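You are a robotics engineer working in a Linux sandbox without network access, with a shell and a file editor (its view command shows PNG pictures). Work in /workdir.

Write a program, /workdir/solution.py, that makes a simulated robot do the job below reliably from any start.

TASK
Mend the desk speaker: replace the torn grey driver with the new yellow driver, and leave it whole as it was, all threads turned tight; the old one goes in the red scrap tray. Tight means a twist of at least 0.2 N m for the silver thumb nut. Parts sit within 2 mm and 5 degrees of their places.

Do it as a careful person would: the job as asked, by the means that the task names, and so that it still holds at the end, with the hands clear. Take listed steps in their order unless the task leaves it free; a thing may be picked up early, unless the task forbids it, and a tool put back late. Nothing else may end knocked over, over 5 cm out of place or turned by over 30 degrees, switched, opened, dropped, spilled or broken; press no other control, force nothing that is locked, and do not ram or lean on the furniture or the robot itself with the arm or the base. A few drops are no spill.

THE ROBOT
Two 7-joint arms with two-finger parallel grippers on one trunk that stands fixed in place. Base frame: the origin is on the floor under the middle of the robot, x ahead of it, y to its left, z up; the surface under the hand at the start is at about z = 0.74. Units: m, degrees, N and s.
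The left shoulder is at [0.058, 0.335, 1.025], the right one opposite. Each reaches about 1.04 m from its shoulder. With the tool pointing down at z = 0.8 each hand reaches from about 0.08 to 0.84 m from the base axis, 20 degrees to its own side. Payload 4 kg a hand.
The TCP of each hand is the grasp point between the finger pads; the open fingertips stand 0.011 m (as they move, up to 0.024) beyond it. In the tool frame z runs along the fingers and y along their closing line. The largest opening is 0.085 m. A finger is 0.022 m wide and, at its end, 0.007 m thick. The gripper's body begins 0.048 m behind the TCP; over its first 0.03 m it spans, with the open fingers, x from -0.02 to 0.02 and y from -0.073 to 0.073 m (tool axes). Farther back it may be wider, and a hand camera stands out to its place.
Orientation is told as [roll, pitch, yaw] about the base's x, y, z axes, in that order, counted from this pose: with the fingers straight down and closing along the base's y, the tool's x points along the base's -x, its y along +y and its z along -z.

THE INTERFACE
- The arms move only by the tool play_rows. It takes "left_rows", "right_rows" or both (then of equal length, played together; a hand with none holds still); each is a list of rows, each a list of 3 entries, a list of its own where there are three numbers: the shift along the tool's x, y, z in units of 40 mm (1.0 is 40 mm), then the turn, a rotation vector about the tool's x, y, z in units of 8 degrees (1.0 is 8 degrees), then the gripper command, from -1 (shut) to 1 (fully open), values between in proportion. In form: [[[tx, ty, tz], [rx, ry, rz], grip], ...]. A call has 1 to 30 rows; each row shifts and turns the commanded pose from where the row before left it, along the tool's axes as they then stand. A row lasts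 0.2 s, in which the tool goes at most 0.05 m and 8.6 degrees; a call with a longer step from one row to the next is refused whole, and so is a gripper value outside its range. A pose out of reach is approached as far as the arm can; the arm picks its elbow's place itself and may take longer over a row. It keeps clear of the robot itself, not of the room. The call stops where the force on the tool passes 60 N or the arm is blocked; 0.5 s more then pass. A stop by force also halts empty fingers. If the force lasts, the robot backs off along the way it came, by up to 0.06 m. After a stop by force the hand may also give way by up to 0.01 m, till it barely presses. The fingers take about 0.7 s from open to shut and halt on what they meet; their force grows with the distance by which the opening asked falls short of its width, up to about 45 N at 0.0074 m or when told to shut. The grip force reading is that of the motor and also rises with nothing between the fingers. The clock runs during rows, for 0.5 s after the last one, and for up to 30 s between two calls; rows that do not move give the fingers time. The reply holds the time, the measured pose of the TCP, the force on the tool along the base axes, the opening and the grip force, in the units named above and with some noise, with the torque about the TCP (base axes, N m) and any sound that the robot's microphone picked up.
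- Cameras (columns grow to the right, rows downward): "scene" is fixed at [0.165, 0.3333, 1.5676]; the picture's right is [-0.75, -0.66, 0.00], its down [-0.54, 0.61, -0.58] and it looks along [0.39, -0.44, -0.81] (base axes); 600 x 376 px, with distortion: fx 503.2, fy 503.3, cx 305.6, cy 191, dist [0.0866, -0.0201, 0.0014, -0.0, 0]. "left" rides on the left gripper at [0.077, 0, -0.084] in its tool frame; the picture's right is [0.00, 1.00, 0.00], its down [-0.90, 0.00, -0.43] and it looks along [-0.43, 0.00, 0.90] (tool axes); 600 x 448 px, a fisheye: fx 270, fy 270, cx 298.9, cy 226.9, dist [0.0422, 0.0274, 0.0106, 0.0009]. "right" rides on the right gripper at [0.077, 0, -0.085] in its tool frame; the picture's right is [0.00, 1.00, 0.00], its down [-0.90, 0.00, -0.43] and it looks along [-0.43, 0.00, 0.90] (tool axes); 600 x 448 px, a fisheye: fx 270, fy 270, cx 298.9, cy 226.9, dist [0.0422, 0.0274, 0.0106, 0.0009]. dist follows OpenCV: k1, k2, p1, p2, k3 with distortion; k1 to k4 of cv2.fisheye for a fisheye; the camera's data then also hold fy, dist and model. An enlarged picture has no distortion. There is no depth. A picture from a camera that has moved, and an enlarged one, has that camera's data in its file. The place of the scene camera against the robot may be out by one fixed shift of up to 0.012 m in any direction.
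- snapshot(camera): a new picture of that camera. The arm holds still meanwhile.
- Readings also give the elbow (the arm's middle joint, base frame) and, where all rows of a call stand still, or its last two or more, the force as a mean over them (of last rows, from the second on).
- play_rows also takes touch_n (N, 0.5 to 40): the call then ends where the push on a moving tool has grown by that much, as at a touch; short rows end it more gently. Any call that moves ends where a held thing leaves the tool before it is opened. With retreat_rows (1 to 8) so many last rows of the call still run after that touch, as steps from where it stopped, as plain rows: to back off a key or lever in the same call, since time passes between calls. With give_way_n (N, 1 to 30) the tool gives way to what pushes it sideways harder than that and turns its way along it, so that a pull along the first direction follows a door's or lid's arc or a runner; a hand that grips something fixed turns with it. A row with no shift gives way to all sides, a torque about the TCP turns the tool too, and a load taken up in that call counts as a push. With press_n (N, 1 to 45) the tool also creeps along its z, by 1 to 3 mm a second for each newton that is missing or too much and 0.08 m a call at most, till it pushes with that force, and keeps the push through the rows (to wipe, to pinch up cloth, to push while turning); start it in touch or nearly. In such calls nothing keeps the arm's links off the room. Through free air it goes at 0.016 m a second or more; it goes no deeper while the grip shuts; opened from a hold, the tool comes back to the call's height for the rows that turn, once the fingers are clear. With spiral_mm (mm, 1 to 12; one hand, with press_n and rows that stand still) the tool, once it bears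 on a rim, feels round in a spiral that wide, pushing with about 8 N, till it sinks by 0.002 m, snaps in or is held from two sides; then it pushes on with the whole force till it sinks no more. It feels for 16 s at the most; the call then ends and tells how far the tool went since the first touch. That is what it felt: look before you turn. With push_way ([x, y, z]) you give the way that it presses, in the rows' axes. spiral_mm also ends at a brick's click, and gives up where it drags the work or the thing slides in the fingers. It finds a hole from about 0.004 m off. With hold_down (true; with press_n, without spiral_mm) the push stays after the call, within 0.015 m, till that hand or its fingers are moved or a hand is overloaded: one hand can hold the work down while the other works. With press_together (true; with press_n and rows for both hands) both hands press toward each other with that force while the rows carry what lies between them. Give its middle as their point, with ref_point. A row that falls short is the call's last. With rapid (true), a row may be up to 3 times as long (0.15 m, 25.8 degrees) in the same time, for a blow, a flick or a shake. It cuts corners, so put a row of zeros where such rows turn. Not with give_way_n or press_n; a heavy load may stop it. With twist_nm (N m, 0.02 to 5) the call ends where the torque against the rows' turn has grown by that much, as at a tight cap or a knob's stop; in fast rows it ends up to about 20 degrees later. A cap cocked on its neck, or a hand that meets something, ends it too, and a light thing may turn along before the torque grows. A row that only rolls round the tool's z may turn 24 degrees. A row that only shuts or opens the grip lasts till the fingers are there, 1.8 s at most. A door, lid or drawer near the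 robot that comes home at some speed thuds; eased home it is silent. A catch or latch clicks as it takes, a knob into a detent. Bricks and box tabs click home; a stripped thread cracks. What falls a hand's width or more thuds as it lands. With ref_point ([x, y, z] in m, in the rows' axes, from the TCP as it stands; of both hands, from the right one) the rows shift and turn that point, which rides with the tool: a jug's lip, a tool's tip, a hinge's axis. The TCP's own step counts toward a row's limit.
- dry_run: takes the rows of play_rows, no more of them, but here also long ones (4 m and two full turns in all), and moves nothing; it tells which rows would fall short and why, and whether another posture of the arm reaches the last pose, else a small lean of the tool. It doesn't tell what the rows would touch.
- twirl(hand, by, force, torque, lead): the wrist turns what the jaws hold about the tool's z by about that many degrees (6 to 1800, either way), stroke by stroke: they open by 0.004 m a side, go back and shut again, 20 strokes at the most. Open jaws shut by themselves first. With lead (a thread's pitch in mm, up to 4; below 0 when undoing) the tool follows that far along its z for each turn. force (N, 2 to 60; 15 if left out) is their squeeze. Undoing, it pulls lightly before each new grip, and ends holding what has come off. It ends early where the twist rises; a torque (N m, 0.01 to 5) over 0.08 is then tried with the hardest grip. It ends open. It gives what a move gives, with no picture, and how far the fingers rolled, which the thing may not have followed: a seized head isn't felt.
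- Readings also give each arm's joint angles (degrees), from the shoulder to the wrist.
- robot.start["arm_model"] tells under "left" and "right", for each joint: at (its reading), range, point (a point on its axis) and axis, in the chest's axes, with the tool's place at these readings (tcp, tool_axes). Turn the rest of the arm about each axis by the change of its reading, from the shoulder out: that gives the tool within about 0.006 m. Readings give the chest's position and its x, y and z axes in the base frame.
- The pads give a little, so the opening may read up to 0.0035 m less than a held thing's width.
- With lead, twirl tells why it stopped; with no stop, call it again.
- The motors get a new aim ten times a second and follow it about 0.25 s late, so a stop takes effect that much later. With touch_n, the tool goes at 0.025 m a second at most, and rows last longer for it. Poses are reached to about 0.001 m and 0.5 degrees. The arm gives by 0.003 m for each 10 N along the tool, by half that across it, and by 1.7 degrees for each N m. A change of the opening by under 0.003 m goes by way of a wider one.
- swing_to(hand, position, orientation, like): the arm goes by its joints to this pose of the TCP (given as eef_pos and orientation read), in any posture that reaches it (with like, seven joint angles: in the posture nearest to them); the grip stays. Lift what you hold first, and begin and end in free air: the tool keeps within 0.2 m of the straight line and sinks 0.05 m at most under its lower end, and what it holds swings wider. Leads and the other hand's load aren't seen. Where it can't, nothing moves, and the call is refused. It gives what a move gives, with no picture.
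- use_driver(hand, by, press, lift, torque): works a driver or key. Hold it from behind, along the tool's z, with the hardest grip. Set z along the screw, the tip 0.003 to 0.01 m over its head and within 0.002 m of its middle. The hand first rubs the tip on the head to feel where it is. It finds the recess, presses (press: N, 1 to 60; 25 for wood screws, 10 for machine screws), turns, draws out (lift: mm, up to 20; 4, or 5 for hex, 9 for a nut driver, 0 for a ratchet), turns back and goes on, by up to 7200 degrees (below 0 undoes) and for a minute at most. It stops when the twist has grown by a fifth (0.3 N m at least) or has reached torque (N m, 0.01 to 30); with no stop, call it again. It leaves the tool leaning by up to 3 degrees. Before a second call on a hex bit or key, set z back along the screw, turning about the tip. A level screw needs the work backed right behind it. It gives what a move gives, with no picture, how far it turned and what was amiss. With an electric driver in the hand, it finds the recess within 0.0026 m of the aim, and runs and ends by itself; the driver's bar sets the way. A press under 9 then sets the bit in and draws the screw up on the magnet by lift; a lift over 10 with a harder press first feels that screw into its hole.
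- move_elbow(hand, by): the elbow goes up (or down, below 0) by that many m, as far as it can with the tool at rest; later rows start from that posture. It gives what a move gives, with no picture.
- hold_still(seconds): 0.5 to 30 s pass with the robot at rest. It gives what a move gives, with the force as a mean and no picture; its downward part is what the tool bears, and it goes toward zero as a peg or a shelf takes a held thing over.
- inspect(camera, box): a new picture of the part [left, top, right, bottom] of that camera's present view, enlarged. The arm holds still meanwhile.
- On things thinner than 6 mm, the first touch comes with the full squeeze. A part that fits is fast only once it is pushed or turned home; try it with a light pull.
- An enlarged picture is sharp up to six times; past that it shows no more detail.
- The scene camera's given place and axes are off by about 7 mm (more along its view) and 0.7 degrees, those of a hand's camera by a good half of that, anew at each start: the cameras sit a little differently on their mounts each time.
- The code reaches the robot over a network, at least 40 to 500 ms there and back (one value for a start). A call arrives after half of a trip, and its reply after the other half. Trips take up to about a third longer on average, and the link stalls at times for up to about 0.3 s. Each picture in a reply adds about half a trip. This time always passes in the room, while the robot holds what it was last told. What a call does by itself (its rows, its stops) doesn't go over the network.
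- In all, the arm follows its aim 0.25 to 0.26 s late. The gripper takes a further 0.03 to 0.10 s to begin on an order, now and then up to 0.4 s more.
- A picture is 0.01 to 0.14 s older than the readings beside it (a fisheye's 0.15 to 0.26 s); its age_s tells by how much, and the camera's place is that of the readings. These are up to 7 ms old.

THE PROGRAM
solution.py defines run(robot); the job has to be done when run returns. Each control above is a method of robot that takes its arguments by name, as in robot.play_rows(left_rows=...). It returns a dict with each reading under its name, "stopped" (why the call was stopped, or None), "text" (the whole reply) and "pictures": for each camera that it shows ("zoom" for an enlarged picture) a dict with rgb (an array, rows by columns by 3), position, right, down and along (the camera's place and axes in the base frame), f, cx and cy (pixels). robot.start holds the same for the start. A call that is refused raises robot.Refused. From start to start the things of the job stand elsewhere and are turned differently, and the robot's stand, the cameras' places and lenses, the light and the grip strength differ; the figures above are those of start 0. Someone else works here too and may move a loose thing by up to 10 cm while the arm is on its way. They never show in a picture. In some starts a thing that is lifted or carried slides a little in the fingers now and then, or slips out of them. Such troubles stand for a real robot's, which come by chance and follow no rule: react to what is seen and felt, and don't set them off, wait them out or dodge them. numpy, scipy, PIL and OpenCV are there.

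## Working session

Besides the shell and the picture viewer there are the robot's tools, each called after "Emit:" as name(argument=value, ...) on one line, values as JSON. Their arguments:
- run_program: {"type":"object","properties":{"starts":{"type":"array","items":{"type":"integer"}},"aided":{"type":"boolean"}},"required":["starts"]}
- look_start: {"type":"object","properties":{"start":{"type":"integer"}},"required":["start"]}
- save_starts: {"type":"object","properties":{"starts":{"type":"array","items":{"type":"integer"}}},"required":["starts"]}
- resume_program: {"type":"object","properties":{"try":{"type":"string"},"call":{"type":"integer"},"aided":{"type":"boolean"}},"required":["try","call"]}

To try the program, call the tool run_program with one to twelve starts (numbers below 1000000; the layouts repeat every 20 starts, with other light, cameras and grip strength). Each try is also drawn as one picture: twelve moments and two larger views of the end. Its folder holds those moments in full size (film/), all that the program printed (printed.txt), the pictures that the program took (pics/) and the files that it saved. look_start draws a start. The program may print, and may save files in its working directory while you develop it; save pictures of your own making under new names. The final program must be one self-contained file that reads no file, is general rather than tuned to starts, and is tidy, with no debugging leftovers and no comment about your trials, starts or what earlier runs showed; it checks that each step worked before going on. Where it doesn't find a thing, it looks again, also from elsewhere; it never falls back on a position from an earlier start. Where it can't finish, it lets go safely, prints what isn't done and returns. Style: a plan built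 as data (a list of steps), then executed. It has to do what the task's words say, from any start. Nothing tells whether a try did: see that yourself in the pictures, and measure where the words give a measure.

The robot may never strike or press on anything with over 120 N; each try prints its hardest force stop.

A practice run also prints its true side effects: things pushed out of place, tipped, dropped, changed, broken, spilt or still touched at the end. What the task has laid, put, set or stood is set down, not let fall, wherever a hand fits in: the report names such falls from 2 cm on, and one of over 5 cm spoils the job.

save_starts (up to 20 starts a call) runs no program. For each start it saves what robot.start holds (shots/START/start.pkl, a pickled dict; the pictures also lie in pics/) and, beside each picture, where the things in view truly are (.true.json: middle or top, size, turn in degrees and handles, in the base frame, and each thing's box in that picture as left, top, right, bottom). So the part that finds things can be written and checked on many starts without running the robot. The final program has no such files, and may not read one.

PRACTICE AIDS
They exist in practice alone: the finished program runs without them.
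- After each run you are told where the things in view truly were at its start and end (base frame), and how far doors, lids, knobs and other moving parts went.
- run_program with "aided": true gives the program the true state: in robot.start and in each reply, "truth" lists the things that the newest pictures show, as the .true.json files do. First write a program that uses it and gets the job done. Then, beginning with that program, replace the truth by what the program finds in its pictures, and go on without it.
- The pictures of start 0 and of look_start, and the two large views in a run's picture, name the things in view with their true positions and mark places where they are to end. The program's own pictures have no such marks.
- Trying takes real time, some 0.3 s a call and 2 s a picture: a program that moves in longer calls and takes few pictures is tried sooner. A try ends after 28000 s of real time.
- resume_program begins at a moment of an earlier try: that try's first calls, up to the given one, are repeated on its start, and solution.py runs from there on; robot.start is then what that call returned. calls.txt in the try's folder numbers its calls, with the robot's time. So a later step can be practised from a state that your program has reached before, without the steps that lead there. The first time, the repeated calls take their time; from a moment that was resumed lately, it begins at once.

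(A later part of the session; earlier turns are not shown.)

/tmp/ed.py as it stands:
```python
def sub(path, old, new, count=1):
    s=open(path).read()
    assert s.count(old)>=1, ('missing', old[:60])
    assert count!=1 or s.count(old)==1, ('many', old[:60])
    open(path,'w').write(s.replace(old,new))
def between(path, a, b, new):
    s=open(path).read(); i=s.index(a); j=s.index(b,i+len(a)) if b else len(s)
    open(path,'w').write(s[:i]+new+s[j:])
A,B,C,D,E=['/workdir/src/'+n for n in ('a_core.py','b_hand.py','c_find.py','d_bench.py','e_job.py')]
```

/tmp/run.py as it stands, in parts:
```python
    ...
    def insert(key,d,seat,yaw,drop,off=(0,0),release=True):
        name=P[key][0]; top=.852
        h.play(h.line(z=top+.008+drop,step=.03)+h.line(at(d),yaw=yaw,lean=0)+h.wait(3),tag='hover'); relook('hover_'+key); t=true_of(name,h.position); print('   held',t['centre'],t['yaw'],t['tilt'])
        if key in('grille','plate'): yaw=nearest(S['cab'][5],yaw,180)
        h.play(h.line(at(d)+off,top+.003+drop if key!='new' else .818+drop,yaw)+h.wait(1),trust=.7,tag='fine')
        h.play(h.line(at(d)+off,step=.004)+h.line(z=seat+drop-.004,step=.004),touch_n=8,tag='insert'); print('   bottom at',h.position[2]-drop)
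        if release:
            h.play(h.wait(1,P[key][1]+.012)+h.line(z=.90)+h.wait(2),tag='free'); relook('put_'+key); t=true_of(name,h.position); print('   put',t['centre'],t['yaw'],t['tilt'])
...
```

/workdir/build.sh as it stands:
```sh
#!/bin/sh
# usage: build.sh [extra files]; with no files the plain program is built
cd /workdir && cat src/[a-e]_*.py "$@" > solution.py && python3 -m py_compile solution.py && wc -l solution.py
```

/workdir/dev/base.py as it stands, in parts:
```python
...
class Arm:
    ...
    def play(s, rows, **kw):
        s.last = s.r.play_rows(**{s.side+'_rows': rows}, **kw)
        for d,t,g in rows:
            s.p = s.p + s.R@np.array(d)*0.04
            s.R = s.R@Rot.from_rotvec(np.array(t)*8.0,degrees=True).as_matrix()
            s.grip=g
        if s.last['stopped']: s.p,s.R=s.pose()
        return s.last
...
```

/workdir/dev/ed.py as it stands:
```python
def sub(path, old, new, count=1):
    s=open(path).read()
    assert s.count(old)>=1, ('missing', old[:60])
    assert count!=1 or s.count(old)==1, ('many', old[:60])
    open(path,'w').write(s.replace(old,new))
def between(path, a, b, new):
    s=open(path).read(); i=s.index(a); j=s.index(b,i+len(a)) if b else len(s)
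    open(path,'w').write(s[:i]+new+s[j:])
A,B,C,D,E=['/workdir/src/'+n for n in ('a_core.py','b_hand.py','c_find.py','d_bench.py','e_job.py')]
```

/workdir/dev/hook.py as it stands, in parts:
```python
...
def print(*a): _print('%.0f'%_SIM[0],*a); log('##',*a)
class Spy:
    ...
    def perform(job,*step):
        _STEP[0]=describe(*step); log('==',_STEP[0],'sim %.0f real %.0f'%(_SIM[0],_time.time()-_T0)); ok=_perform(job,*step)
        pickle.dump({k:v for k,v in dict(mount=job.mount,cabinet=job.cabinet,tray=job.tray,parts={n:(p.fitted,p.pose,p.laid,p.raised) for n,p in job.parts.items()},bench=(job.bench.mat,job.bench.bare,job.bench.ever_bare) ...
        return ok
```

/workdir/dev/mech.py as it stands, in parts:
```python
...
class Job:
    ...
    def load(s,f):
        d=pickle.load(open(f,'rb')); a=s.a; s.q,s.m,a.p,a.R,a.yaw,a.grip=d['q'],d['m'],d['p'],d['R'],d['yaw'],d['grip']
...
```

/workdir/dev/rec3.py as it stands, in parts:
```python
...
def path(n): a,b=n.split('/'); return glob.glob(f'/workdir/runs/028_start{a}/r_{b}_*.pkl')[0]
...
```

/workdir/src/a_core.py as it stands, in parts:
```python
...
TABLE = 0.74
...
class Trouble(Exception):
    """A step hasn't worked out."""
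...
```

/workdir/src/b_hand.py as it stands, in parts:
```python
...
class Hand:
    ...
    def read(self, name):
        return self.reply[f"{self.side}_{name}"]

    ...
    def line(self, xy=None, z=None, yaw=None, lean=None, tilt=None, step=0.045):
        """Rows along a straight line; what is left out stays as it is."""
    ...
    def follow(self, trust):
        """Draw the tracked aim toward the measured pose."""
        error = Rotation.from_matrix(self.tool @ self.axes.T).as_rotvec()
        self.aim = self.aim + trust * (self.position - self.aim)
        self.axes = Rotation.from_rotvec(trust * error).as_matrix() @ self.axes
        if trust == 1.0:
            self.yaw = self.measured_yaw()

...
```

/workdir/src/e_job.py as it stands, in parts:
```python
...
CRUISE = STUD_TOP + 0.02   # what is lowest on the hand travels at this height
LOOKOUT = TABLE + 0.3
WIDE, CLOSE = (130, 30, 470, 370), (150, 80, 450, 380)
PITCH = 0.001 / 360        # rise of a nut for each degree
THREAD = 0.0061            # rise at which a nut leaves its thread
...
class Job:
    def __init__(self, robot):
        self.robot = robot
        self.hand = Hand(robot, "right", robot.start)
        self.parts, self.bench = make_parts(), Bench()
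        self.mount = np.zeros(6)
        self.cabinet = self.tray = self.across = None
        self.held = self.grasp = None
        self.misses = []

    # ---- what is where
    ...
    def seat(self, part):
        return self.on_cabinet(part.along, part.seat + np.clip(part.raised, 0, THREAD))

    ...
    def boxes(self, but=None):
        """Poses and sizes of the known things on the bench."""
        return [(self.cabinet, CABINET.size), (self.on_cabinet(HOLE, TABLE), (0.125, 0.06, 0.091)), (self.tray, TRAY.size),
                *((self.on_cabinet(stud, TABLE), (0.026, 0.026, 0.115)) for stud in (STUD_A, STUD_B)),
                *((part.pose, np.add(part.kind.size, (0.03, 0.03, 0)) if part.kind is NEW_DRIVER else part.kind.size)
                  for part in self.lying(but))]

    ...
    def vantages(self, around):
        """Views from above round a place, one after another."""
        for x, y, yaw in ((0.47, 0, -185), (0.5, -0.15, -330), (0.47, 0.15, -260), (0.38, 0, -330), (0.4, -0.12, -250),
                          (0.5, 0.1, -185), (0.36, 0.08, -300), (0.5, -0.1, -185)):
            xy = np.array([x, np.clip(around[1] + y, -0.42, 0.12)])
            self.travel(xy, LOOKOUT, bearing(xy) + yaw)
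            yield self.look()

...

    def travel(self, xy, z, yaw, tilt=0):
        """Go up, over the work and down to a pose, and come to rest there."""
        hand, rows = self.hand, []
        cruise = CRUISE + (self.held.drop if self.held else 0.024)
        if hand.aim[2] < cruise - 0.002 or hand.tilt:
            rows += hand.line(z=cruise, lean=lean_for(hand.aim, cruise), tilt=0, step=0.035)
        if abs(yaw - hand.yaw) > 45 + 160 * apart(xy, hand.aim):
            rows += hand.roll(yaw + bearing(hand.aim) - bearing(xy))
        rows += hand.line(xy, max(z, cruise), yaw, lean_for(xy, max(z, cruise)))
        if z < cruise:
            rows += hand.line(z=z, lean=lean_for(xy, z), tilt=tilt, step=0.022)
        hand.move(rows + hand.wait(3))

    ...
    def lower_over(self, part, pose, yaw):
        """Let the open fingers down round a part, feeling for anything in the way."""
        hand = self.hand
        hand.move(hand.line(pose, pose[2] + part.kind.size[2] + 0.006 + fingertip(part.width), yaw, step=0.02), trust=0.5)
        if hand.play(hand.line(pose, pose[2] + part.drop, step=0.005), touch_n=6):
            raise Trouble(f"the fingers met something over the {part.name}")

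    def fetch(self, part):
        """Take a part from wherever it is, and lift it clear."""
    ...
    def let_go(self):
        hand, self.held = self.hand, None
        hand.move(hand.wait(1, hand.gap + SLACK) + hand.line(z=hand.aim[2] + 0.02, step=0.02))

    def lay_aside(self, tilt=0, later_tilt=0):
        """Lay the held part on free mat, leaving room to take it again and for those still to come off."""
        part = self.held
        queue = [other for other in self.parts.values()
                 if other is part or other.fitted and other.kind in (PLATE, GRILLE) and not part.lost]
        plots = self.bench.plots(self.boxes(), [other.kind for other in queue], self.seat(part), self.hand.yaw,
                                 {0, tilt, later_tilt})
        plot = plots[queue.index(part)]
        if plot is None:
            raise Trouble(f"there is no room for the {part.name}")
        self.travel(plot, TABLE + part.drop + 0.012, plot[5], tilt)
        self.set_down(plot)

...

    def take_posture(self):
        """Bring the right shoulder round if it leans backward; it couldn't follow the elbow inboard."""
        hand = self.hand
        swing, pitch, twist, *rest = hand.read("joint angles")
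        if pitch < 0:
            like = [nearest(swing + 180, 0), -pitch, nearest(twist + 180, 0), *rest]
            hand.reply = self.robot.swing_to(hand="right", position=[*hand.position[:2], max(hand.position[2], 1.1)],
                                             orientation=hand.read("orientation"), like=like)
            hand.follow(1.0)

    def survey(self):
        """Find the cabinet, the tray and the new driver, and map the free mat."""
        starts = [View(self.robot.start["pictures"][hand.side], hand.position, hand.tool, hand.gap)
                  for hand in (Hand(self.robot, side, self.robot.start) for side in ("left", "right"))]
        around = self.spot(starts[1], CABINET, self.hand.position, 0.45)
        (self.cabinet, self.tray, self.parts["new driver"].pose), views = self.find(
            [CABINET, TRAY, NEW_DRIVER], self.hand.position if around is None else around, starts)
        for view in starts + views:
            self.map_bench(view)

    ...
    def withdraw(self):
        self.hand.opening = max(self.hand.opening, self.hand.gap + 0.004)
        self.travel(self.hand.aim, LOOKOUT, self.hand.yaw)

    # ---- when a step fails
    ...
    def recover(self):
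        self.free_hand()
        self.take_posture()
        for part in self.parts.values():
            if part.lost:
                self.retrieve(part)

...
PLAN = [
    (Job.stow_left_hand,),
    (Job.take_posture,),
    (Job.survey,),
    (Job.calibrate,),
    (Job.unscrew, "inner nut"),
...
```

View /workdir/runs/015_start8/film.png

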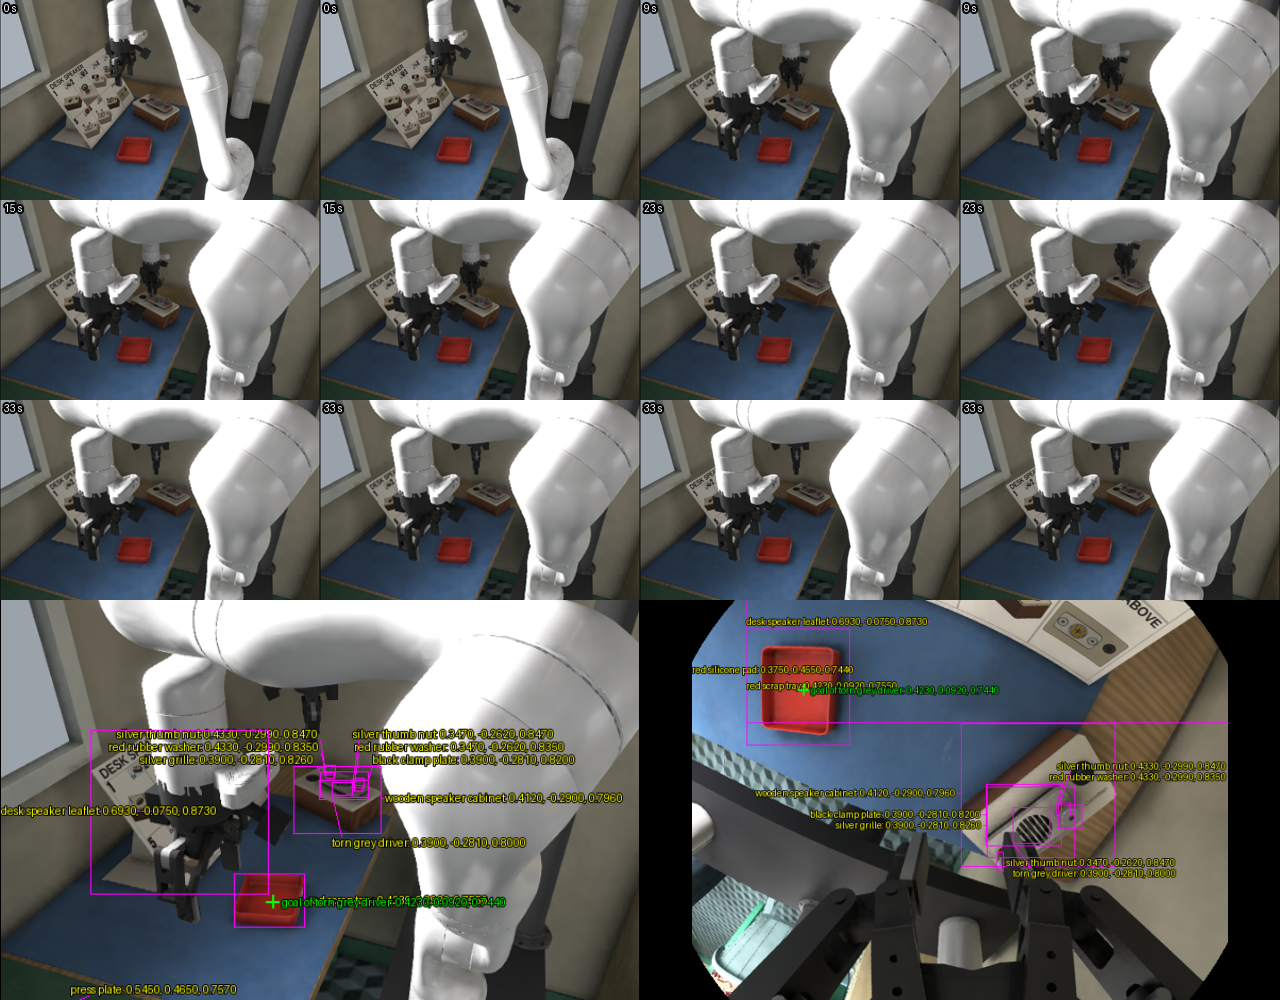

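```bash
cd /workdir; python3 - <<'E'
import sys; sys.path.insert(0,'dev')
from ed import *
sub(E,'''LOOKOUT = TABLE + 0.3
''','''LOOKOUT = TABLE + 0.3
HOME = (0.55, -0.25, 1.1)  # a place in free air at which the upper arm leans well forward
''')
between(E,'''    def take_posture(self):''','''    def survey(self):''','')
sub(E,'''    def travel(self, xy, z, yaw, tilt=0):
        """Go up, over the work and down to a pose, and come to rest there."""
        hand, rows = self.hand, []
''','''    def take_posture(self):
        """Bring the shoulder round if it leans backward; it would run into its stop as the elbow comes inboard."""
        hand = self.hand
        if hand.read("joint angles")[1] < 0:
            hand.play(hand.line(z=HOME[2], lean=0, tilt=0))
            hand.reply = self.robot.swing_to(hand="right", position=list(HOME), orientation=[0, 0, 150],
                                             like=[10, 35, 0, 65, 0, 80, -40])
            hand.follow(1.0)

    def travel(self, xy, z, yaw, tilt=0):
        """Go up, over the work and down to a pose, and come to rest there."""
        self.take_posture()
        hand, rows = self.hand, []
''')
sub(E,'''        self.take_posture()
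        for part in self.parts.values():''','''        for part in self.parts.values():''')
sub(E,'''    (Job.take_posture,),
''','')
sub(E,'''((0.47, 0, -185), (0.5, -0.15, -330), (0.47, 0.15, -260), (0.38, 0, -330), (0.4, -0.12, -250),
                          (0.5, 0.1, -185), (0.36, 0.08, -300), (0.5, -0.1, -185)):''','''((0.47, 0, -185), (0.5, -0.15, -330), (0.47, 0.15, -260), (0.39, 0, -330), (0.4, -0.12, -250),
                          (0.5, 0.1, -185), (0.39, 0.08, -320), (0.5, -0.1, -185)):''')
sub(E,'''        self.hand.opening = max(self.hand.opening, self.hand.gap + 0.004)
        self.travel(self.hand.aim, LOOKOUT, self.hand.yaw)
''','''        hand = self.hand
        if self.held:
            hand.play(hand.line(z=TABLE + self.held.drop - 0.002, step=0.005), touch_n=3)
            self.let_go()
        self.travel(hand.aim, LOOKOUT, hand.yaw)
''')
sub(E,'''        self.misses = []
''','''        self.misses, self.bad_plots = [], []
''')
sub(E,'''        plots = self.bench.plots(self.boxes(), [other.kind for other in queue], self.seat(part), self.hand.yaw,
                                 {0, tilt, later_tilt})
        plot = plots[queue.index(part)]
        if plot is None:
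            raise Trouble(f"there is no room for the {part.name}")
        self.travel(plot, TABLE + part.drop + 0.012, plot[5], tilt)
''','''        boxes = self.boxes() + [(plot, (0.04, 0.04, 0.01)) for plot in self.bad_plots]
        plots = self.bench.plots(boxes, [other.kind for other in queue], self.seat(part), self.hand.yaw, {0, tilt, later_tilt})
        plot = plots[queue.index(part)]
        if plot is None:
            raise Trouble(f"there is no room for the {part.name}")
        self.bad_plots.append(plot)
        self.travel(plot, TABLE + part.drop + 0.012, plot[5], tilt)
        self.bad_plots.pop()
''')
E
cat > dev/exp035.py <<'E'
ATTEMPTS=2
def run(robot):
    job=Job(robot); h=job.hand
    print('start',h.position,h.read('joint angles'))
    for step in PLAN[:3]:
        ok=perform(job,*step)
        print(step[0].__name__,ok,h.read('joint angles'),h.read('elbow'))
    job.travel((.31,-.08),.8+.1,-270); print(h.read('joint angles'))
E
./build.sh dev/hook.py dev/exp035.py; python3 - <<'E'
import pickle,numpy as np
for s in list(range(20))+list(range(100,120)):
    d=pickle.load(open(f'/workdir/shots/{s}/start.pkl','rb')); j=d['right_joint angles']
    if j[1]<15: print(s,d['right_eef_pos'],j)
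E
```

```text
1463 solution.py
8 [0.396, -0.3721, 1.1051] [20.1, 3.1, 29.6, 92.8, -1.5, 84.5, -170.4]
12 [0.4168, -0.3494, 1.1108] [115.5, -35.6, 75.5, 89.9, 34.8, 98.4, 142.6]
17 [0.436, -0.3249, 1.0651] [121.7, -35.5, 83.9, 94.3, 35.3, 89.9, 140.9]
106 [0.4234, -0.4628, 1.0958] [24.7, 13.7, 58.2, 87.5, -11.6, 85.2, -146.2]
117 [0.4153, -0.3512, 1.0923] [112.7, -31.8, 80.3, 93.2, 31.3, 92.2, 147.4]
118 [0.412, -0.4188, 1.0812] [38.8, 10.7, 64.5, 93.7, -9.8, 81.7, -153.2]
```

Emit:
run_program(starts=[214,12,117], aided=true)

```text
start 214: the program ran to its end; ended at 30 s after 14 calls; force stops 0; side effects: none; picture: runs/035_start214/film.png
truly, at the start (base frame, m): wooden speaker cabinet middle [0.403, -0.348, 0.796], turned -68.0 degrees; new yellow driver middle [0.453, -0.466, 0.758], turned -91.0 degrees; black clamp plate middle [0.394, -0.325, 0.82], turned -68.0 degrees; silver grille middle [0.394, -0.325, 0.826], turned -68.0 degrees; red rubber washer middle [0.377, -0.282, 0.835], turned -68.0 degrees; red rubber washer middle [0.412, -0.369, 0.835], turned -68.0 degrees; silver thumb nut middle [0.377, -0.282, 0.847], turned -68.0 degrees; silver thumb nut middle [0.412, -0.369, 0.847], turned -68.0 degrees; torn grey driver middle [0.394, -0.325, 0.8], turned -68.0 degrees; scrap top [0.419, -0.073, 0.744], turned 180.0 degrees; red scrap tray middle [0.419, -0.073, 0.755], turned 180.0 degrees; red silicone pad middle [0.325, 0.205, 0.744], turned 0.0 degrees; desk speaker leaflet middle [0.646, -0.244, 0.873], turned -78.0 degrees; press plate middle [0.495, 0.215, 0.757], turned -90.0 degrees
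truly, at the end (base frame, m): wooden speaker cabinet middle [0.403, -0.348, 0.796], turned -68.0 degrees; new yellow driver middle [0.453, -0.466, 0.758], turned -91.0 degrees; black clamp plate middle [0.394, -0.325, 0.82], turned -68.0 degrees; silver grille middle [0.394, -0.325, 0.826], turned -68.0 degrees; red rubber washer middle [0.377, -0.282, 0.835], turned -68.0 degrees; red rubber washer middle [0.412, -0.369, 0.835], turned -68.0 degrees; silver thumb nut middle [0.377, -0.282, 0.847], turned -68.0 degrees; silver thumb nut middle [0.412, -0.369, 0.847], turned -68.0 degrees; torn grey driver middle [0.394, -0.325, 0.8], turned -68.0 degrees; scrap top [0.419, -0.073, 0.744], turned 180.0 degrees; red scrap tray middle [0.419, -0.073, 0.755], turned 180.0 degrees; red silicone pad middle [0.325, 0.205, 0.744], turned 0.0 degrees; yellow buffer middle [0.342, 0.405, 0.746], turned -90.0 degrees; black thumb nut middle [0.282, 0.401, 0.747], turned -90.0 degrees; yellow buffer middle [0.342, 0.35, 0.746], turned -90.0 degrees; black thumb nut middle [0.282, 0.339, 0.747], turned -90.0 degrees
0 start [ 0.3024 -0.4515  1.1187] [-94.3, -9.8, -54.6, 97.4, -8.0, 88.2, -139.7]
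4 stow_left_hand True [-94.3, -9.8, -54.6, 97.4, -8.0, 88.2, -139.7] [0.0575, -0.252, 1.4397]
13 survey True [-5.1, 14.8, -2.5, 90.3, 0.7, 75.1, -4.9] [0.1655, -0.3441, 1.4321]
26 calibrate True [49.4, 47.9, 92.7, 118.6, -50.8, 73.2, -110.6] [0.2756, -0.0988, 1.3043]
30 [99.2, 40.9, 85.2, 118.0, -45.5, 66.1, -83.5]

start 12: the program ran to its end; ended at 32 s after 14 calls; force stops 0; side effects: none; picture: runs/035_start12/film.png
truly, at the start (base frame, m): wooden speaker cabinet middle [0.392, -0.186, 0.796], turned -140.0 degrees; new yellow driver middle [0.449, -0.421, 0.758], turned -90.0 degrees; black clamp plate middle [0.41, -0.171, 0.82], turned -140.0 degrees; silver grille middle [0.41, -0.171, 0.826], turned -140.0 degrees; red rubber washer middle [0.446, -0.14, 0.835], turned -140.0 degrees; red rubber washer middle [0.374, -0.201, 0.835], turned -140.0 degrees; silver thumb nut middle [0.446, -0.14, 0.847], turned -140.0 degrees; silver thumb nut middle [0.374, -0.201, 0.847], turned -140.0 degrees; torn grey driver middle [0.41, -0.171, 0.8], turned -140.0 degrees; scrap top [0.51, 0.005, 0.744], turned -90.0 degrees; red scrap tray middle [0.51, 0.005, 0.755], turned -90.0 degrees; press plate middle [0.495, 0.215, 0.757], turned -90.0 degrees; red silicone pad middle [0.325, 0.205, 0.744], turned 0.0 degrees; desk speaker leaflet middle [0.683, -0.196, 0.873], turned -90.0 degrees; yellow buffer middle [0.342, 0.35, 0.746], turned -90.0 degrees; black thumb nut middle [0.282, 0.339, 0.747], turned -90.0 degrees
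truly, at the end (base frame, m): wooden speaker cabinet middle [0.392, -0.186, 0.796], turned -140.0 degrees; new yellow driver middle [0.449, -0.421, 0.758], turned -90.0 degrees; black clamp plate middle [0.41, -0.171, 0.82], turned -140.0 degrees; silver grille middle [0.41, -0.171, 0.826], turned -140.0 degrees; red rubber washer middle [0.446, -0.14, 0.835], turned -140.0 degrees; red rubber washer middle [0.374, -0.201, 0.835], turned -140.0 degrees; silver thumb nut middle [0.446, -0.14, 0.847], turned -140.0 degrees; silver thumb nut middle [0.374, -0.201, 0.847], turned -140.0 degrees; torn grey driver middle [0.41, -0.171, 0.8], turned -140.0 degrees; scrap top [0.51, 0.005, 0.744], turned -90.0 degrees; red scrap tray middle [0.51, 0.005, 0.755], turned -90.0 degrees; red silicone pad middle [0.325, 0.205, 0.744], turned 0.0 degrees; yellow buffer middle [0.342, 0.405, 0.746], turned -90.0 degrees; black thumb nut middle [0.282, 0.401, 0.747], turned -90.0 degrees; yellow buffer middle [0.342, 0.35, 0.746], turned -90.0 degrees; black thumb nut middle [0.282, 0.339, 0.747], turned -90.0 degrees
0 start [ 0.4168 -0.3494  1.1108] [115.5, -35.6, 75.5, 89.9, 34.8, 98.4, 142.6]
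5 stow_left_hand True [115.5, -35.6, 75.5, 89.9, 34.8, 98.4, 142.6] [0.1748, -0.5423, 1.3698]
18 survey True [12.2, 18.5, -10.0, 85.4, 3.1, 76.4, -7.6] [0.19, -0.3053, 1.4239]
29 calibrate True [78.0, 47.0, 93.6, 120.5, -50.1, 72.2, -110.0] [0.1359, -0.0255, 1.3079]
32 [99.1, 40.4, 84.7, 117.5, -44.7, 66.3, -84.1]

start 117: the program ran to its end; ended at 30 s after 14 calls; force stops 0; side effects: none; picture: runs/035_start117/film.png
truly, at the start (base frame, m): wooden speaker cabinet middle [0.493, -0.196, 0.796], turned -128.0 degrees; new yellow driver middle [0.52, -0.348, 0.758], turned -110.0 degrees; black clamp plate middle [0.508, -0.177, 0.82], turned -128.0 degrees; silver grille middle [0.508, -0.177, 0.826], turned -128.0 degrees; red rubber washer middle [0.537, -0.141, 0.835], turned -128.0 degrees; red rubber washer middle [0.478, -0.214, 0.835], turned -128.0 degrees; silver thumb nut middle [0.537, -0.141, 0.847], turned -128.0 degrees; silver thumb nut middle [0.478, -0.214, 0.847], turned -128.0 degrees; torn grey driver middle [0.508, -0.177, 0.8], turned -128.0 degrees; scrap top [0.517, 0.079, 0.744], turned -58.0 degrees; red scrap tray middle [0.517, 0.079, 0.755], turned -58.0 degrees; desk speaker leaflet middle [0.732, 0.004, 0.873], turned -90.0 degrees; red silicone pad middle [0.375, 0.355, 0.744], turned 0.0 degrees
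truly, at the end (base frame, m): wooden speaker cabinet middle [0.493, -0.196, 0.796], turned -128.0 degrees; new yellow driver middle [0.52, -0.348, 0.758], turned -110.0 degrees; black clamp plate middle [0.508, -0.177, 0.82], turned -128.0 degrees; silver grille middle [0.508, -0.177, 0.826], turned -128.0 degrees; red rubber washer middle [0.537, -0.141, 0.835], turned -128.0 degrees; red rubber washer middle [0.478, -0.214, 0.835], turned -128.0 degrees; silver thumb nut middle [0.537, -0.141, 0.847], turned -128.0 degrees; silver thumb nut middle [0.478, -0.214, 0.847], turned -128.0 degrees; torn grey driver middle [0.508, -0.177, 0.8], turned -128.0 degrees; scrap top [0.517, 0.079, 0.744], turned -58.0 degrees; red scrap tray middle [0.517, 0.079, 0.755], turned -58.0 degrees; black thumb nut middle [0.332, 0.489, 0.747], turned -90.0 degrees; red silicone pad middle [0.375, 0.355, 0.744], turned 0.0 degrees; yellow buffer middle [0.392, 0.5, 0.746], turned -90.0 degrees; black thumb nut middle [0.332, 0.551, 0.747], turned -90.0 degrees; yellow buffer middle [0.392, 0.555, 0.746], turned -90.0 degrees
0 start [ 0.4153 -0.3512  1.0923] [112.7, -31.8, 80.3, 93.2, 31.3, 92.2, 147.4]
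4 stow_left_hand True [112.7, -31.8, 80.3, 93.2, 31.3, 92.2, 147.4] [0.1527, -0.523, 1.3897]
17 survey True [11.6, 17.7, -8.3, 86.5, 2.5, 76.0, -6.9] [0.1861, -0.31, 1.4266]
27 calibrate True [62.2, 62.8, 96.8, 103.2, -62.1, 90.1, -111.2] [0.2488, -0.0012, 1.2107]
30 [99.6, 56.2, 100.8, 118.0, -55.4, 82.8, -70.4]
```

```bash
cd /workdir; ./build.sh; cp -r src bak/src_036; cp solution.py bak/solution_036.py
```

```text
1378 solution.py
```

Emit:
run_program(starts=[231,232,233,234,235,236,237,238,239,240])

```text
start 231: the program ran to its end; ended at 898 s after 371 calls; force stops 0; side effects: none; picture: runs/036_start231/film.png
truly, at the start (base frame, m): wooden speaker cabinet middle [0.393, -0.134, 0.796], turned -140.0 degrees; new yellow driver middle [0.374, -0.346, 0.758], turned -113.0 degrees; black clamp plate middle [0.412, -0.118, 0.82], turned -140.0 degrees; silver grille middle [0.412, -0.118, 0.826], turned -140.0 degrees; red rubber washer middle [0.447, -0.088, 0.835], turned -140.0 degrees; red rubber washer middle [0.376, -0.149, 0.835], turned -140.0 degrees; silver thumb nut middle [0.447, -0.088, 0.847], turned -140.0 degrees; silver thumb nut middle [0.376, -0.149, 0.847], turned -140.0 degrees; torn grey driver middle [0.412, -0.118, 0.8], turned -140.0 degrees; scrap top [0.51, 0.105, 0.744], turned -90.0 degrees; red scrap tray middle [0.51, 0.105, 0.755], turned -90.0 degrees; desk speaker leaflet middle [0.681, -0.184, 0.873], turned -87.0 degrees; press plate middle [0.495, 0.315, 0.757], turned -90.0 degrees
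truly, at the end (base frame, m): wooden speaker cabinet middle [0.388, -0.137, 0.796], turned -140.0 degrees; new yellow driver middle [0.407, -0.121, 0.8], turned -60.0 degrees; black clamp plate middle [0.407, -0.122, 0.82], turned -140.0 degrees; silver grille middle [0.406, -0.121, 0.826], turned -140.0 degrees; red rubber washer middle [0.442, -0.092, 0.835], turned -141.0 degrees; red rubber washer middle [0.37, -0.152, 0.835], turned -126.0 degrees; silver thumb nut middle [0.442, -0.091, 0.847], turned -58.0 degrees; silver thumb nut middle [0.37, -0.151, 0.847], turned -69.0 degrees; torn grey driver middle [0.51, 0.107, 0.762], turned -146.0 degrees; scrap top [0.51, 0.105, 0.744], turned -90.0 degrees; desk speaker leaflet middle [0.681, -0.184, 0.873], turned -87.0 degrees; yellow buffer middle [0.342, 0.45, 0.746], turned -90.0 degrees; black thumb nut middle [0.282, 0.439, 0.747], turned -90.0 degrees; yellow buffer middle [0.342, 0.505, 0.746], turned -90.0 degrees; black thumb nut middle [0.282, 0.501, 0.747], turned -90.0 degrees; red silicone pad middle [0.325, 0.305, 0.744], turned 0.0 degrees
The speaker is mended.

start 232: the program ran to its end; ended at 825 s after 368 calls; force stops 0; side effects: none; picture: runs/036_start232/film.png
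truly, at the start (base frame, m): wooden speaker cabinet middle [0.392, -0.187, 0.796], turned -140.0 degrees; new yellow driver middle [0.449, -0.421, 0.758], turned -90.0 degrees; black clamp plate middle [0.41, -0.171, 0.82], turned -140.0 degrees; silver grille middle [0.41, -0.171, 0.826], turned -140.0 degrees; red rubber washer middle [0.446, -0.141, 0.835], turned -140.0 degrees; red rubber washer middle [0.374, -0.202, 0.835], turned -140.0 degrees; silver thumb nut middle [0.446, -0.141, 0.847], turned -140.0 degrees; silver thumb nut middle [0.374, -0.202, 0.847], turned -140.0 degrees; torn grey driver middle [0.41, -0.171, 0.8], turned -140.0 degrees; scrap top [0.51, 0.005, 0.744], turned -90.0 degrees; desk speaker leaflet middle [0.682, -0.196, 0.873], turned -90.0 degrees; red scrap tray middle [0.51, 0.005, 0.755], turned -90.0 degrees; press plate middle [0.495, 0.215, 0.757], turned -90.0 degrees; red silicone pad middle [0.325, 0.205, 0.744], turned 0.0 degrees
truly, at the end (base frame, m): wooden speaker cabinet middle [0.388, -0.188, 0.796], turned -139.0 degrees; new yellow driver middle [0.407, -0.172, 0.8], turned -28.0 degrees; black clamp plate middle [0.406, -0.173, 0.82], turned -138.0 degrees; silver grille middle [0.406, -0.173, 0.826], turned -139.0 degrees; red rubber washer middle [0.442, -0.142, 0.835], turned -156.0 degrees; red rubber washer middle [0.371, -0.204, 0.835], turned -133.0 degrees; silver thumb nut middle [0.442, -0.142, 0.847], turned -30.0 degrees; silver thumb nut middle [0.371, -0.203, 0.847], turned -64.0 degrees; torn grey driver middle [0.511, 0.005, 0.762], turned -154.0 degrees; scrap top [0.51, 0.005, 0.744], turned -90.0 degrees; desk speaker leaflet middle [0.682, -0.196, 0.873], turned -90.0 degrees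; red scrap tray middle [0.51, 0.005, 0.755], turned -90.0 degrees; yellow buffer middle [0.342, 0.405, 0.746], turned -90.0 degrees; black thumb nut middle [0.282, 0.401, 0.747], turned -90.0 degrees; yellow buffer middle [0.342, 0.35, 0.746], turned -90.0 degrees; black thumb nut middle [0.282, 0.339, 0.747], turned -90.0 degrees
The speaker is mended.

start 233: the program ran to its end; ended at 892 s after 377 calls; force stops 0; side effects: none; picture: runs/036_start233/film.png
truly, at the start (base frame, m): wooden speaker cabinet middle [0.438, -0.146, 0.796], turned -122.0 degrees; new yellow driver middle [0.465, -0.349, 0.758], turned -97.0 degrees; black clamp plate middle [0.451, -0.126, 0.82], turned -122.0 degrees; silver grille middle [0.451, -0.126, 0.826], turned -122.0 degrees; red rubber washer middle [0.475, -0.086, 0.835], turned -122.0 degrees; red rubber washer middle [0.426, -0.166, 0.835], turned -122.0 degrees; silver thumb nut middle [0.475, -0.086, 0.847], turned -122.0 degrees; silver thumb nut middle [0.426, -0.166, 0.847], turned -122.0 degrees; torn grey driver middle [0.451, -0.126, 0.8], turned -122.0 degrees; scrap top [0.51, 0.105, 0.744], turned -90.0 degrees; red scrap tray middle [0.51, 0.105, 0.755], turned -90.0 degrees; press plate middle [0.495, 0.315, 0.757], turned -90.0 degrees; red silicone pad middle [0.325, 0.305, 0.744], turned 0.0 degrees; desk speaker leaflet middle [0.694, -0.125, 0.873], turned -89.0 degrees
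truly, at the end (base frame, m): wooden speaker cabinet middle [0.428, -0.153, 0.796], turned -123.0 degrees; new yellow driver middle [0.44, -0.133, 0.8], turned -102.0 degrees; black clamp plate middle [0.441, -0.133, 0.82], turned -123.0 degrees; silver grille middle [0.442, -0.133, 0.826], turned -123.0 degrees; red rubber washer middle [0.466, -0.094, 0.835], turned -128.0 degrees; red rubber washer middle [0.415, -0.172, 0.835], turned -101.0 degrees; silver thumb nut middle [0.466, -0.093, 0.847], turned 110.0 degrees; silver thumb nut middle [0.416, -0.172, 0.847], turned -40.0 degrees; torn grey driver middle [0.508, 0.106, 0.762], turned -111.0 degrees; scrap top [0.51, 0.105, 0.744], turned -90.0 degrees; desk speaker leaflet middle [0.694, -0.125, 0.873], turned -89.0 degrees; black thumb nut middle [0.282, 0.439, 0.747], turned -90.0 degrees; yellow buffer middle [0.342, 0.45, 0.746], turned -90.0 degrees; black thumb nut middle [0.282, 0.501, 0.747], turned -90.0 degrees; yellow buffer middle [0.342, 0.505, 0.746], turned -90.0 degrees; red silicone pad middle [0.325, 0.305, 0.744], turned 0.0 degrees
The speaker is mended.

start 234: the program ran to its end; ended at 838 s after 404 calls; force stops 0; side effects: none; picture: runs/036_start234/film.png
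truly, at the start (base frame, m): wooden speaker cabinet middle [0.403, -0.348, 0.796], turned -68.0 degrees; new yellow driver middle [0.453, -0.466, 0.758], turned -91.0 degrees; black clamp plate middle [0.394, -0.325, 0.82], turned -68.0 degrees; silver grille middle [0.394, -0.325, 0.826], turned -68.0 degrees; red rubber washer middle [0.377, -0.282, 0.835], turned -68.0 degrees; red rubber washer middle [0.412, -0.369, 0.835], turned -68.0 degrees; silver thumb nut middle [0.377, -0.282, 0.847], turned -68.0 degrees; silver thumb nut middle [0.412, -0.369, 0.847], turned -68.0 degrees; torn grey driver middle [0.394, -0.325, 0.8], turned -68.0 degrees; scrap top [0.419, -0.073, 0.744], turned 180.0 degrees; red scrap tray middle [0.419, -0.073, 0.755], turned 180.0 degrees; desk speaker leaflet middle [0.646, -0.244, 0.873], turned -78.0 degrees; press plate middle [0.495, 0.215, 0.757], turned -90.0 degrees; red silicone pad middle [0.325, 0.205, 0.744], turned 0.0 degrees
truly, at the end (base frame, m): wooden speaker cabinet middle [0.404, -0.347, 0.796], turned -68.0 degrees; new yellow driver middle [0.395, -0.325, 0.8], turned -92.0 degrees; black clamp plate middle [0.394, -0.325, 0.82], turned -68.0 degrees; silver grille middle [0.394, -0.325, 0.826], turned -68.0 degrees; red rubber washer middle [0.376, -0.282, 0.835], turned -65.0 degrees; red rubber washer middle [0.412, -0.368, 0.835], turned -64.0 degrees; silver thumb nut middle [0.377, -0.282, 0.847], turned 82.0 degrees; silver thumb nut middle [0.412, -0.369, 0.847], turned 106.0 degrees; torn grey driver middle [0.421, -0.071, 0.762], turned -65.0 degrees; scrap top [0.419, -0.073, 0.744], turned 180.0 degrees; yellow buffer middle [0.342, 0.405, 0.746], turned -90.0 degrees; black thumb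 nut middle [0.282, 0.401, 0.747], turned -90.0 degrees; desk speaker leaflet middle [0.646, -0.244, 0.873], turned -78.0 degrees; yellow buffer middle [0.342, 0.35, 0.746], turned -90.0 degrees; black thumb nut middle [0.282, 0.339, 0.747], turned -90.0 degrees; red scrap tray middle [0.419, -0.073, 0.755], turned 180.0 degrees
install grille: stopped in row 8 (right hand): the held thing left the tool; the commanded pose is now the measured one
install grille: the grille isn't where it was seen
The speaker is mended.

start 235: the program ran to its end; ended at 434 s after 235 calls; force stops 0; side effects: none; picture: runs/036_start235/film.png
truly, at the start (base frame, m): wooden speaker cabinet middle [0.47, -0.215, 0.796], turned -107.0 degrees; new yellow driver middle [0.494, -0.365, 0.758], turned -103.0 degrees; black clamp plate middle [0.477, -0.192, 0.82], turned -107.0 degrees; silver grille middle [0.477, -0.192, 0.826], turned -107.0 degrees; red rubber washer middle [0.491, -0.147, 0.835], turned -107.0 degrees; red rubber washer middle [0.463, -0.237, 0.835], turned -107.0 degrees; silver thumb nut middle [0.491, -0.147, 0.847], turned -107.0 degrees; silver thumb nut middle [0.463, -0.237, 0.847], turned -107.0 degrees; torn grey driver middle [0.477, -0.192, 0.8], turned -107.0 degrees; scrap top [0.455, 0.035, 0.744], turned 58.0 degrees; red scrap tray middle [0.455, 0.035, 0.755], turned 58.0 degrees; press plate middle [0.495, 0.315, 0.757], turned -90.0 degrees; desk speaker leaflet middle [0.681, -0.14, 0.873], turned -92.0 degrees; red silicone pad middle [0.325, 0.305, 0.744], turned 0.0 degrees
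truly, at the end (base frame, m): wooden speaker cabinet middle [0.47, -0.215, 0.796], turned -106.0 degrees; new yellow driver middle [0.494, -0.365, 0.758], turned -103.0 degrees; black clamp plate middle [0.476, -0.192, 0.827], turned -105.0 degrees; silver grille middle [0.44, -0.253, 0.822], turned -17.0 degrees; red rubber washer middle [0.522, -0.04, 0.744], turned -57.0 degrees; red rubber washer middle [0.571, -0.431, 0.744], turned -54.0 degrees; silver thumb nut middle [0.328, -0.23, 0.747], turned -55.0 degrees; silver thumb nut middle [0.38, -0.048, 0.747], turned 5.0 degrees; torn grey driver middle [0.477, -0.192, 0.8], turned -106.0 degrees; scrap top [0.455, 0.035, 0.744], turned 58.0 degrees; yellow buffer middle [0.342, 0.45, 0.746], turned -90.0 degrees; black thumb nut middle [0.282, 0.439, 0.747], turned -90.0 degrees; yellow buffer middle [0.342, 0.505, 0.746], turned -90.0 degrees; black thumb nut middle [0.282, 0.501, 0.747], turned -90.0 degrees; red silicone pad middle [0.325, 0.305, 0.744], turned 0.0 degrees; desk speaker leaflet middle [0.681, -0.14, 0.873], turned -92.0 degrees
remove grille: stopped in row 4 (right hand): the held thing left the tool; the commanded pose is now the measured one
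remove grille: stopped in row 1 (right hand): the held thing left the tool; the commanded pose is now the measured one
remove grille: the cabinet isn't where it was
remove grille: the cabinet isn't where it was
remove grille: the cabinet isn't where it was
remove grille: the cabinet isn't where it was
Not done: remove grille; remove clamp plate; scrap old driver; install new driver; install clamp plate; install grille; install inner washer; install outer washer; start nut inner nut; run down inner nut; start nut outer nut; level outer nut and inner nut; tighten outer nut; tighten inner nut; check inner nut; check outer nut; withdraw

start 236: the program ran to its end; ended at 779 s after 357 calls; force stops 0; side effects: none; picture: runs/036_start236/film.png
truly, at the start (base frame, m): wooden speaker cabinet middle [0.511, -0.113, 0.796], turned -50.0 degrees; new yellow driver middle [0.65, -0.356, 0.758], turned -91.0 degrees; black clamp plate middle [0.496, -0.094, 0.82], turned -50.0 degrees; silver grille middle [0.496, -0.094, 0.826], turned -50.0 degrees; red rubber washer middle [0.465, -0.059, 0.835], turned -50.0 degrees; red rubber washer middle [0.526, -0.13, 0.835], turned -50.0 degrees; silver thumb nut middle [0.465, -0.059, 0.847], turned -50.0 degrees; silver thumb nut middle [0.526, -0.13, 0.847], turned -50.0 degrees; torn grey driver middle [0.496, -0.094, 0.8], turned -50.0 degrees; scrap top [0.56, 0.155, 0.744], turned -90.0 degrees; red scrap tray middle [0.56, 0.155, 0.755], turned -90.0 degrees; desk speaker leaflet middle [0.737, -0.052, 0.873], turned -91.0 degrees; press plate middle [0.545, 0.365, 0.757], turned -90.0 degrees; red silicone pad middle [0.375, 0.355, 0.744], turned 0.0 degrees
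truly, at the end (base frame, m): wooden speaker cabinet middle [0.51, -0.113, 0.796], turned -50.0 degrees; new yellow driver middle [0.495, -0.094, 0.8], turned -94.0 degrees; black clamp plate middle [0.494, -0.095, 0.82], turned -50.0 degrees; silver grille middle [0.494, -0.095, 0.826], turned -50.0 degrees; red rubber washer middle [0.465, -0.058, 0.835], turned -53.0 degrees; red rubber washer middle [0.525, -0.13, 0.835], turned -51.0 degrees; silver thumb nut middle [0.465, -0.059, 0.847], turned -87.0 degrees; silver thumb nut middle [0.525, -0.131, 0.847], turned 115.0 degrees; torn grey driver middle [0.562, 0.156, 0.762], turned -51.0 degrees; scrap top [0.56, 0.155, 0.744], turned -90.0 degrees; black thumb nut middle [0.332, 0.489, 0.747], turned -90.0 degrees; desk speaker leaflet middle [0.737, -0.052, 0.873], turned -91.0 degrees; red silicone pad middle [0.375, 0.355, 0.744], turned 0.0 degrees; yellow buffer middle [0.392, 0.5, 0.746], turned -90.0 degrees; black thumb nut middle [0.332, 0.551, 0.747], turned -90.0 degrees; yellow buffer middle [0.392, 0.555, 0.746], turned -90.0 degrees
The speaker is mended.

start 237: the program ran to its end; ended at 976 s after 483 calls; force stops 0; side effects: none; picture: runs/036_start237/film.png
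truly, at the start (base frame, m): wooden speaker cabinet middle [0.493, -0.196, 0.796], turned -128.0 degrees; new yellow driver middle [0.52, -0.348, 0.758], turned -110.0 degrees; black clamp plate middle [0.508, -0.177, 0.82], turned -128.0 degrees; silver grille middle [0.508, -0.177, 0.826], turned -128.0 degrees; red rubber washer middle [0.537, -0.141, 0.835], turned -128.0 degrees; red rubber washer middle [0.478, -0.214, 0.835], turned -128.0 degrees; silver thumb nut middle [0.537, -0.141, 0.847], turned -128.0 degrees; silver thumb nut middle [0.478, -0.214, 0.847], turned -128.0 degrees; torn grey driver middle [0.508, -0.177, 0.8], turned -128.0 degrees; scrap top [0.517, 0.079, 0.744], turned -58.0 degrees; desk speaker leaflet middle [0.732, 0.004, 0.873], turned -90.0 degrees; red scrap tray middle [0.517, 0.079, 0.755], turned -58.0 degrees
truly, at the end (base frame, m): wooden speaker cabinet middle [0.489, -0.198, 0.796], turned -127.0 degrees; new yellow driver middle [0.504, -0.179, 0.8], turned -103.0 degrees; black clamp plate middle [0.504, -0.179, 0.82], turned -128.0 degrees; silver grille middle [0.504, -0.179, 0.826], turned -128.0 degrees; red rubber washer middle [0.533, -0.142, 0.835], turned -124.0 degrees; red rubber washer middle [0.475, -0.217, 0.835], turned -151.0 degrees; silver thumb nut middle [0.533, -0.141, 0.847], turned 102.0 degrees; silver thumb nut middle [0.475, -0.216, 0.847], turned 97.0 degrees; torn grey driver middle [0.517, 0.078, 0.762], turned -113.0 degrees; scrap top [0.517, 0.079, 0.744], turned -58.0 degrees; desk speaker leaflet middle [0.732, 0.004, 0.873], turned -90.0 degrees; black thumb nut middle [0.332, 0.489, 0.747], turned -90.0 degrees; red silicone pad middle [0.375, 0.355, 0.744], turned 0.0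 degrees; yellow buffer middle [0.392, 0.5, 0.746], turned -90.0 degrees; black thumb nut middle [0.332, 0.551, 0.747], turned -90.0 degrees; red scrap tray middle [0.517, 0.079, 0.755], turned -58.0 degrees
install new driver: the new driver isn't where it was seen
The speaker is mended.

start 238: the program ran to its end; ended at 858 s after 372 calls; force stops 0; side effects: none; picture: runs/036_start238/film.png
truly, at the start (base frame, m): wooden speaker cabinet middle [0.379, -0.212, 0.796], turned -73.0 degrees; new yellow driver middle [0.507, -0.368, 0.758], turned -89.0 degrees; black clamp plate middle [0.372, -0.189, 0.82], turned -73.0 degrees; silver grille middle [0.372, -0.189, 0.826], turned -73.0 degrees; red rubber washer middle [0.358, -0.144, 0.835], turned -73.0 degrees; red rubber washer middle [0.386, -0.234, 0.835], turned -73.0 degrees; silver thumb nut middle [0.358, -0.144, 0.847], turned -73.0 degrees; silver thumb nut middle [0.386, -0.234, 0.847], turned -73.0 degrees; torn grey driver middle [0.372, -0.189, 0.8], turned -73.0 degrees; scrap top [0.51, 0.055, 0.744], turned -90.0 degrees; red scrap tray middle [0.51, 0.055, 0.755], turned -90.0 degrees; desk speaker leaflet middle [0.695, -0.142, 0.873], turned -89.0 degrees; press plate middle [0.495, 0.265, 0.757], turned -90.0 degrees
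truly, at the end (base frame, m): wooden speaker cabinet middle [0.369, -0.221, 0.796], turned -70.0 degrees; new yellow driver middle [0.362, -0.199, 0.8], turned -89.0 degrees; black clamp plate middle [0.361, -0.198, 0.82], turned -70.0 degrees; silver grille middle [0.361, -0.198, 0.826], turned -70.0 degrees; red rubber washer middle [0.346, -0.154, 0.835], turned -74.0 degrees; red rubber washer middle [0.377, -0.243, 0.835], turned -67.0 degrees; silver thumb nut middle [0.346, -0.154, 0.847], turned 31.0 degrees; silver thumb nut middle [0.377, -0.243, 0.847], turned 12.0 degrees; torn grey driver middle [0.513, 0.057, 0.762], turned -71.0 degrees; scrap top [0.51, 0.055, 0.744], turned -90.0 degrees; yellow buffer middle [0.342, 0.4, 0.746], turned -90.0 degrees; yellow buffer middle [0.342, 0.455, 0.746], turned -90.0 degrees; black thumb nut middle [0.282, 0.389, 0.747], turned -90.0 degrees; black thumb nut middle [0.282, 0.451, 0.747], turned -90.0 degrees; red silicone pad middle [0.325, 0.255, 0.744], turned 0.0 degrees; red scrap tray middle [0.51, 0.055, 0.755], turned -90.0 degrees
The speaker is mended.

start 239: the program ran to its end; ended at 800 s after 361 calls; force stops 0; side effects: none; picture: runs/036_start239/film.png
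truly, at the start (base frame, m): wooden speaker cabinet middle [0.433, -0.024, 0.796], turned -89.0 degrees; new yellow driver middle [0.513, -0.228, 0.758], turned -84.0 degrees; black clamp plate middle [0.433, 0.0, 0.82], turned -89.0 degrees; silver grille middle [0.433, 0.0, 0.826], turned -89.0 degrees; red rubber washer middle [0.432, 0.047, 0.835], turned -89.0 degrees; red rubber washer middle [0.433, -0.047, 0.835], turned -89.0 degrees; silver thumb nut middle [0.432, 0.047, 0.847], turned -89.0 degrees; silver thumb nut middle [0.433, -0.047, 0.847], turned -89.0 degrees; torn grey driver middle [0.433, 0.0, 0.8], turned -89.0 degrees; scrap top [0.56, 0.155, 0.744], turned -90.0 degrees; desk speaker leaflet middle [0.671, -0.142, 0.873], turned -91.0 degrees; press plate middle [0.545, 0.365, 0.757], turned -90.0 degrees; red silicone pad middle [0.375, 0.355, 0.744], turned 0.0 degrees; red scrap tray middle [0.56, 0.155, 0.755], turned -90.0 degrees; yellow buffer middle [0.392, 0.5, 0.746], turned -90.0 degrees; black thumb nut middle [0.332, 0.489, 0.747], turned -90.0 degrees
truly, at the end (base frame, m): wooden speaker cabinet middle [0.433, -0.022, 0.796], turned -89.0 degrees; new yellow driver middle [0.432, 0.002, 0.8], turned -124.0 degrees; black clamp plate middle [0.433, 0.003, 0.82], turned -90.0 degrees; silver grille middle [0.433, 0.002, 0.826], turned -90.0 degrees; red rubber washer middle [0.432, 0.049, 0.835], turned -135.0 degrees; red rubber washer middle [0.434, -0.044, 0.835], turned -111.0 degrees; silver thumb nut middle [0.432, 0.049, 0.847], turned 27.0 degrees; silver thumb nut middle [0.434, -0.045, 0.847], turned 34.0 degrees; torn grey driver middle [0.561, 0.153, 0.762], turned -78.0 degrees; scrap top [0.56, 0.155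, 0.744], turned -90.0 degrees; black thumb nut middle [0.332, 0.489, 0.747], turned -90.0 degrees; red scrap tray middle [0.56, 0.155, 0.755], turned -90.0 degrees; red silicone pad middle [0.375, 0.355, 0.744], turned 0.0 degrees; yellow buffer middle [0.392, 0.5, 0.746], turned -90.0 degrees; black thumb nut middle [0.332, 0.551, 0.747], turned -90.0 degrees; yellow buffer middle [0.392, 0.555, 0.746], turned -90.0 degrees
The speaker is mended.

start 240: the program ran to its end; ended at 869 s after 438 calls; force stops 0; side effects: none; picture: runs/036_start240/film.png
truly, at the start (base frame, m): wooden speaker cabinet middle [0.513, -0.054, 0.796], turned -93.0 degrees; new yellow driver middle [0.542, -0.27, 0.758], turned -107.0 degrees; black clamp plate middle [0.514, -0.03, 0.82], turned -93.0 degrees; silver grille middle [0.514, -0.03, 0.826], turned -93.0 degrees; red rubber washer middle [0.516, 0.017, 0.835], turned -93.0 degrees; red rubber washer middle [0.511, -0.077, 0.835], turned -93.0 degrees; silver thumb nut middle [0.516, 0.017, 0.847], turned -93.0 degrees; silver thumb nut middle [0.511, -0.077, 0.847], turned -93.0 degrees; torn grey driver middle [0.514, -0.03, 0.8], turned -93.0 degrees; scrap top [0.61, 0.205, 0.744], turned -90.0 degrees; red scrap tray middle [0.61, 0.205, 0.755], turned -90.0 degrees; desk speaker leaflet middle [0.716, -0.103, 0.873], turned -89.0 degrees; red silicone pad middle [0.425, 0.405, 0.744], turned 0.0 degrees; press plate middle [0.595, 0.415, 0.757], turned -90.0 degrees
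truly, at the end (base frame, m): wooden speaker cabinet middle [0.511, -0.052, 0.796], turned -93.0 degrees; new yellow driver middle [0.512, -0.029, 0.8], turned -107.0 degrees; black clamp plate middle [0.512, -0.029, 0.82], turned -93.0 degrees; silver grille middle [0.513, -0.028, 0.826], turned -93.0 degrees; red rubber washer middle [0.514, 0.018, 0.835], turned -79.0 degrees; red rubber washer middle [0.51, -0.076, 0.835], turned -85.0 degrees; silver thumb nut middle [0.514, 0.018, 0.847], turned -54.0 degrees; silver thumb nut middle [0.509, -0.075, 0.847], turned 44.0 degrees; torn grey driver middle [0.609, 0.201, 0.762], turned -99.0 degrees; scrap top [0.61, 0.205, 0.744], turned -90.0 degrees; desk speaker leaflet middle [0.716, -0.103, 0.873], turned -89.0 degrees; red silicone pad middle [0.425, 0.405, 0.744], turned 0.0 degrees; black thumb nut middle [0.382, 0.539, 0.747], turned -90.0 degrees; red scrap tray middle [0.61, 0.205, 0.755], turned -90.0 degrees; yellow buffer middle [0.442, 0.55, 0.746], turned -90.0 degrees; black thumb nut middle [0.382, 0.601, 0.747], turned -90.0 degrees
start nut outer nut: the outer nut isn't where it was seen
The speaker is mended.
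```

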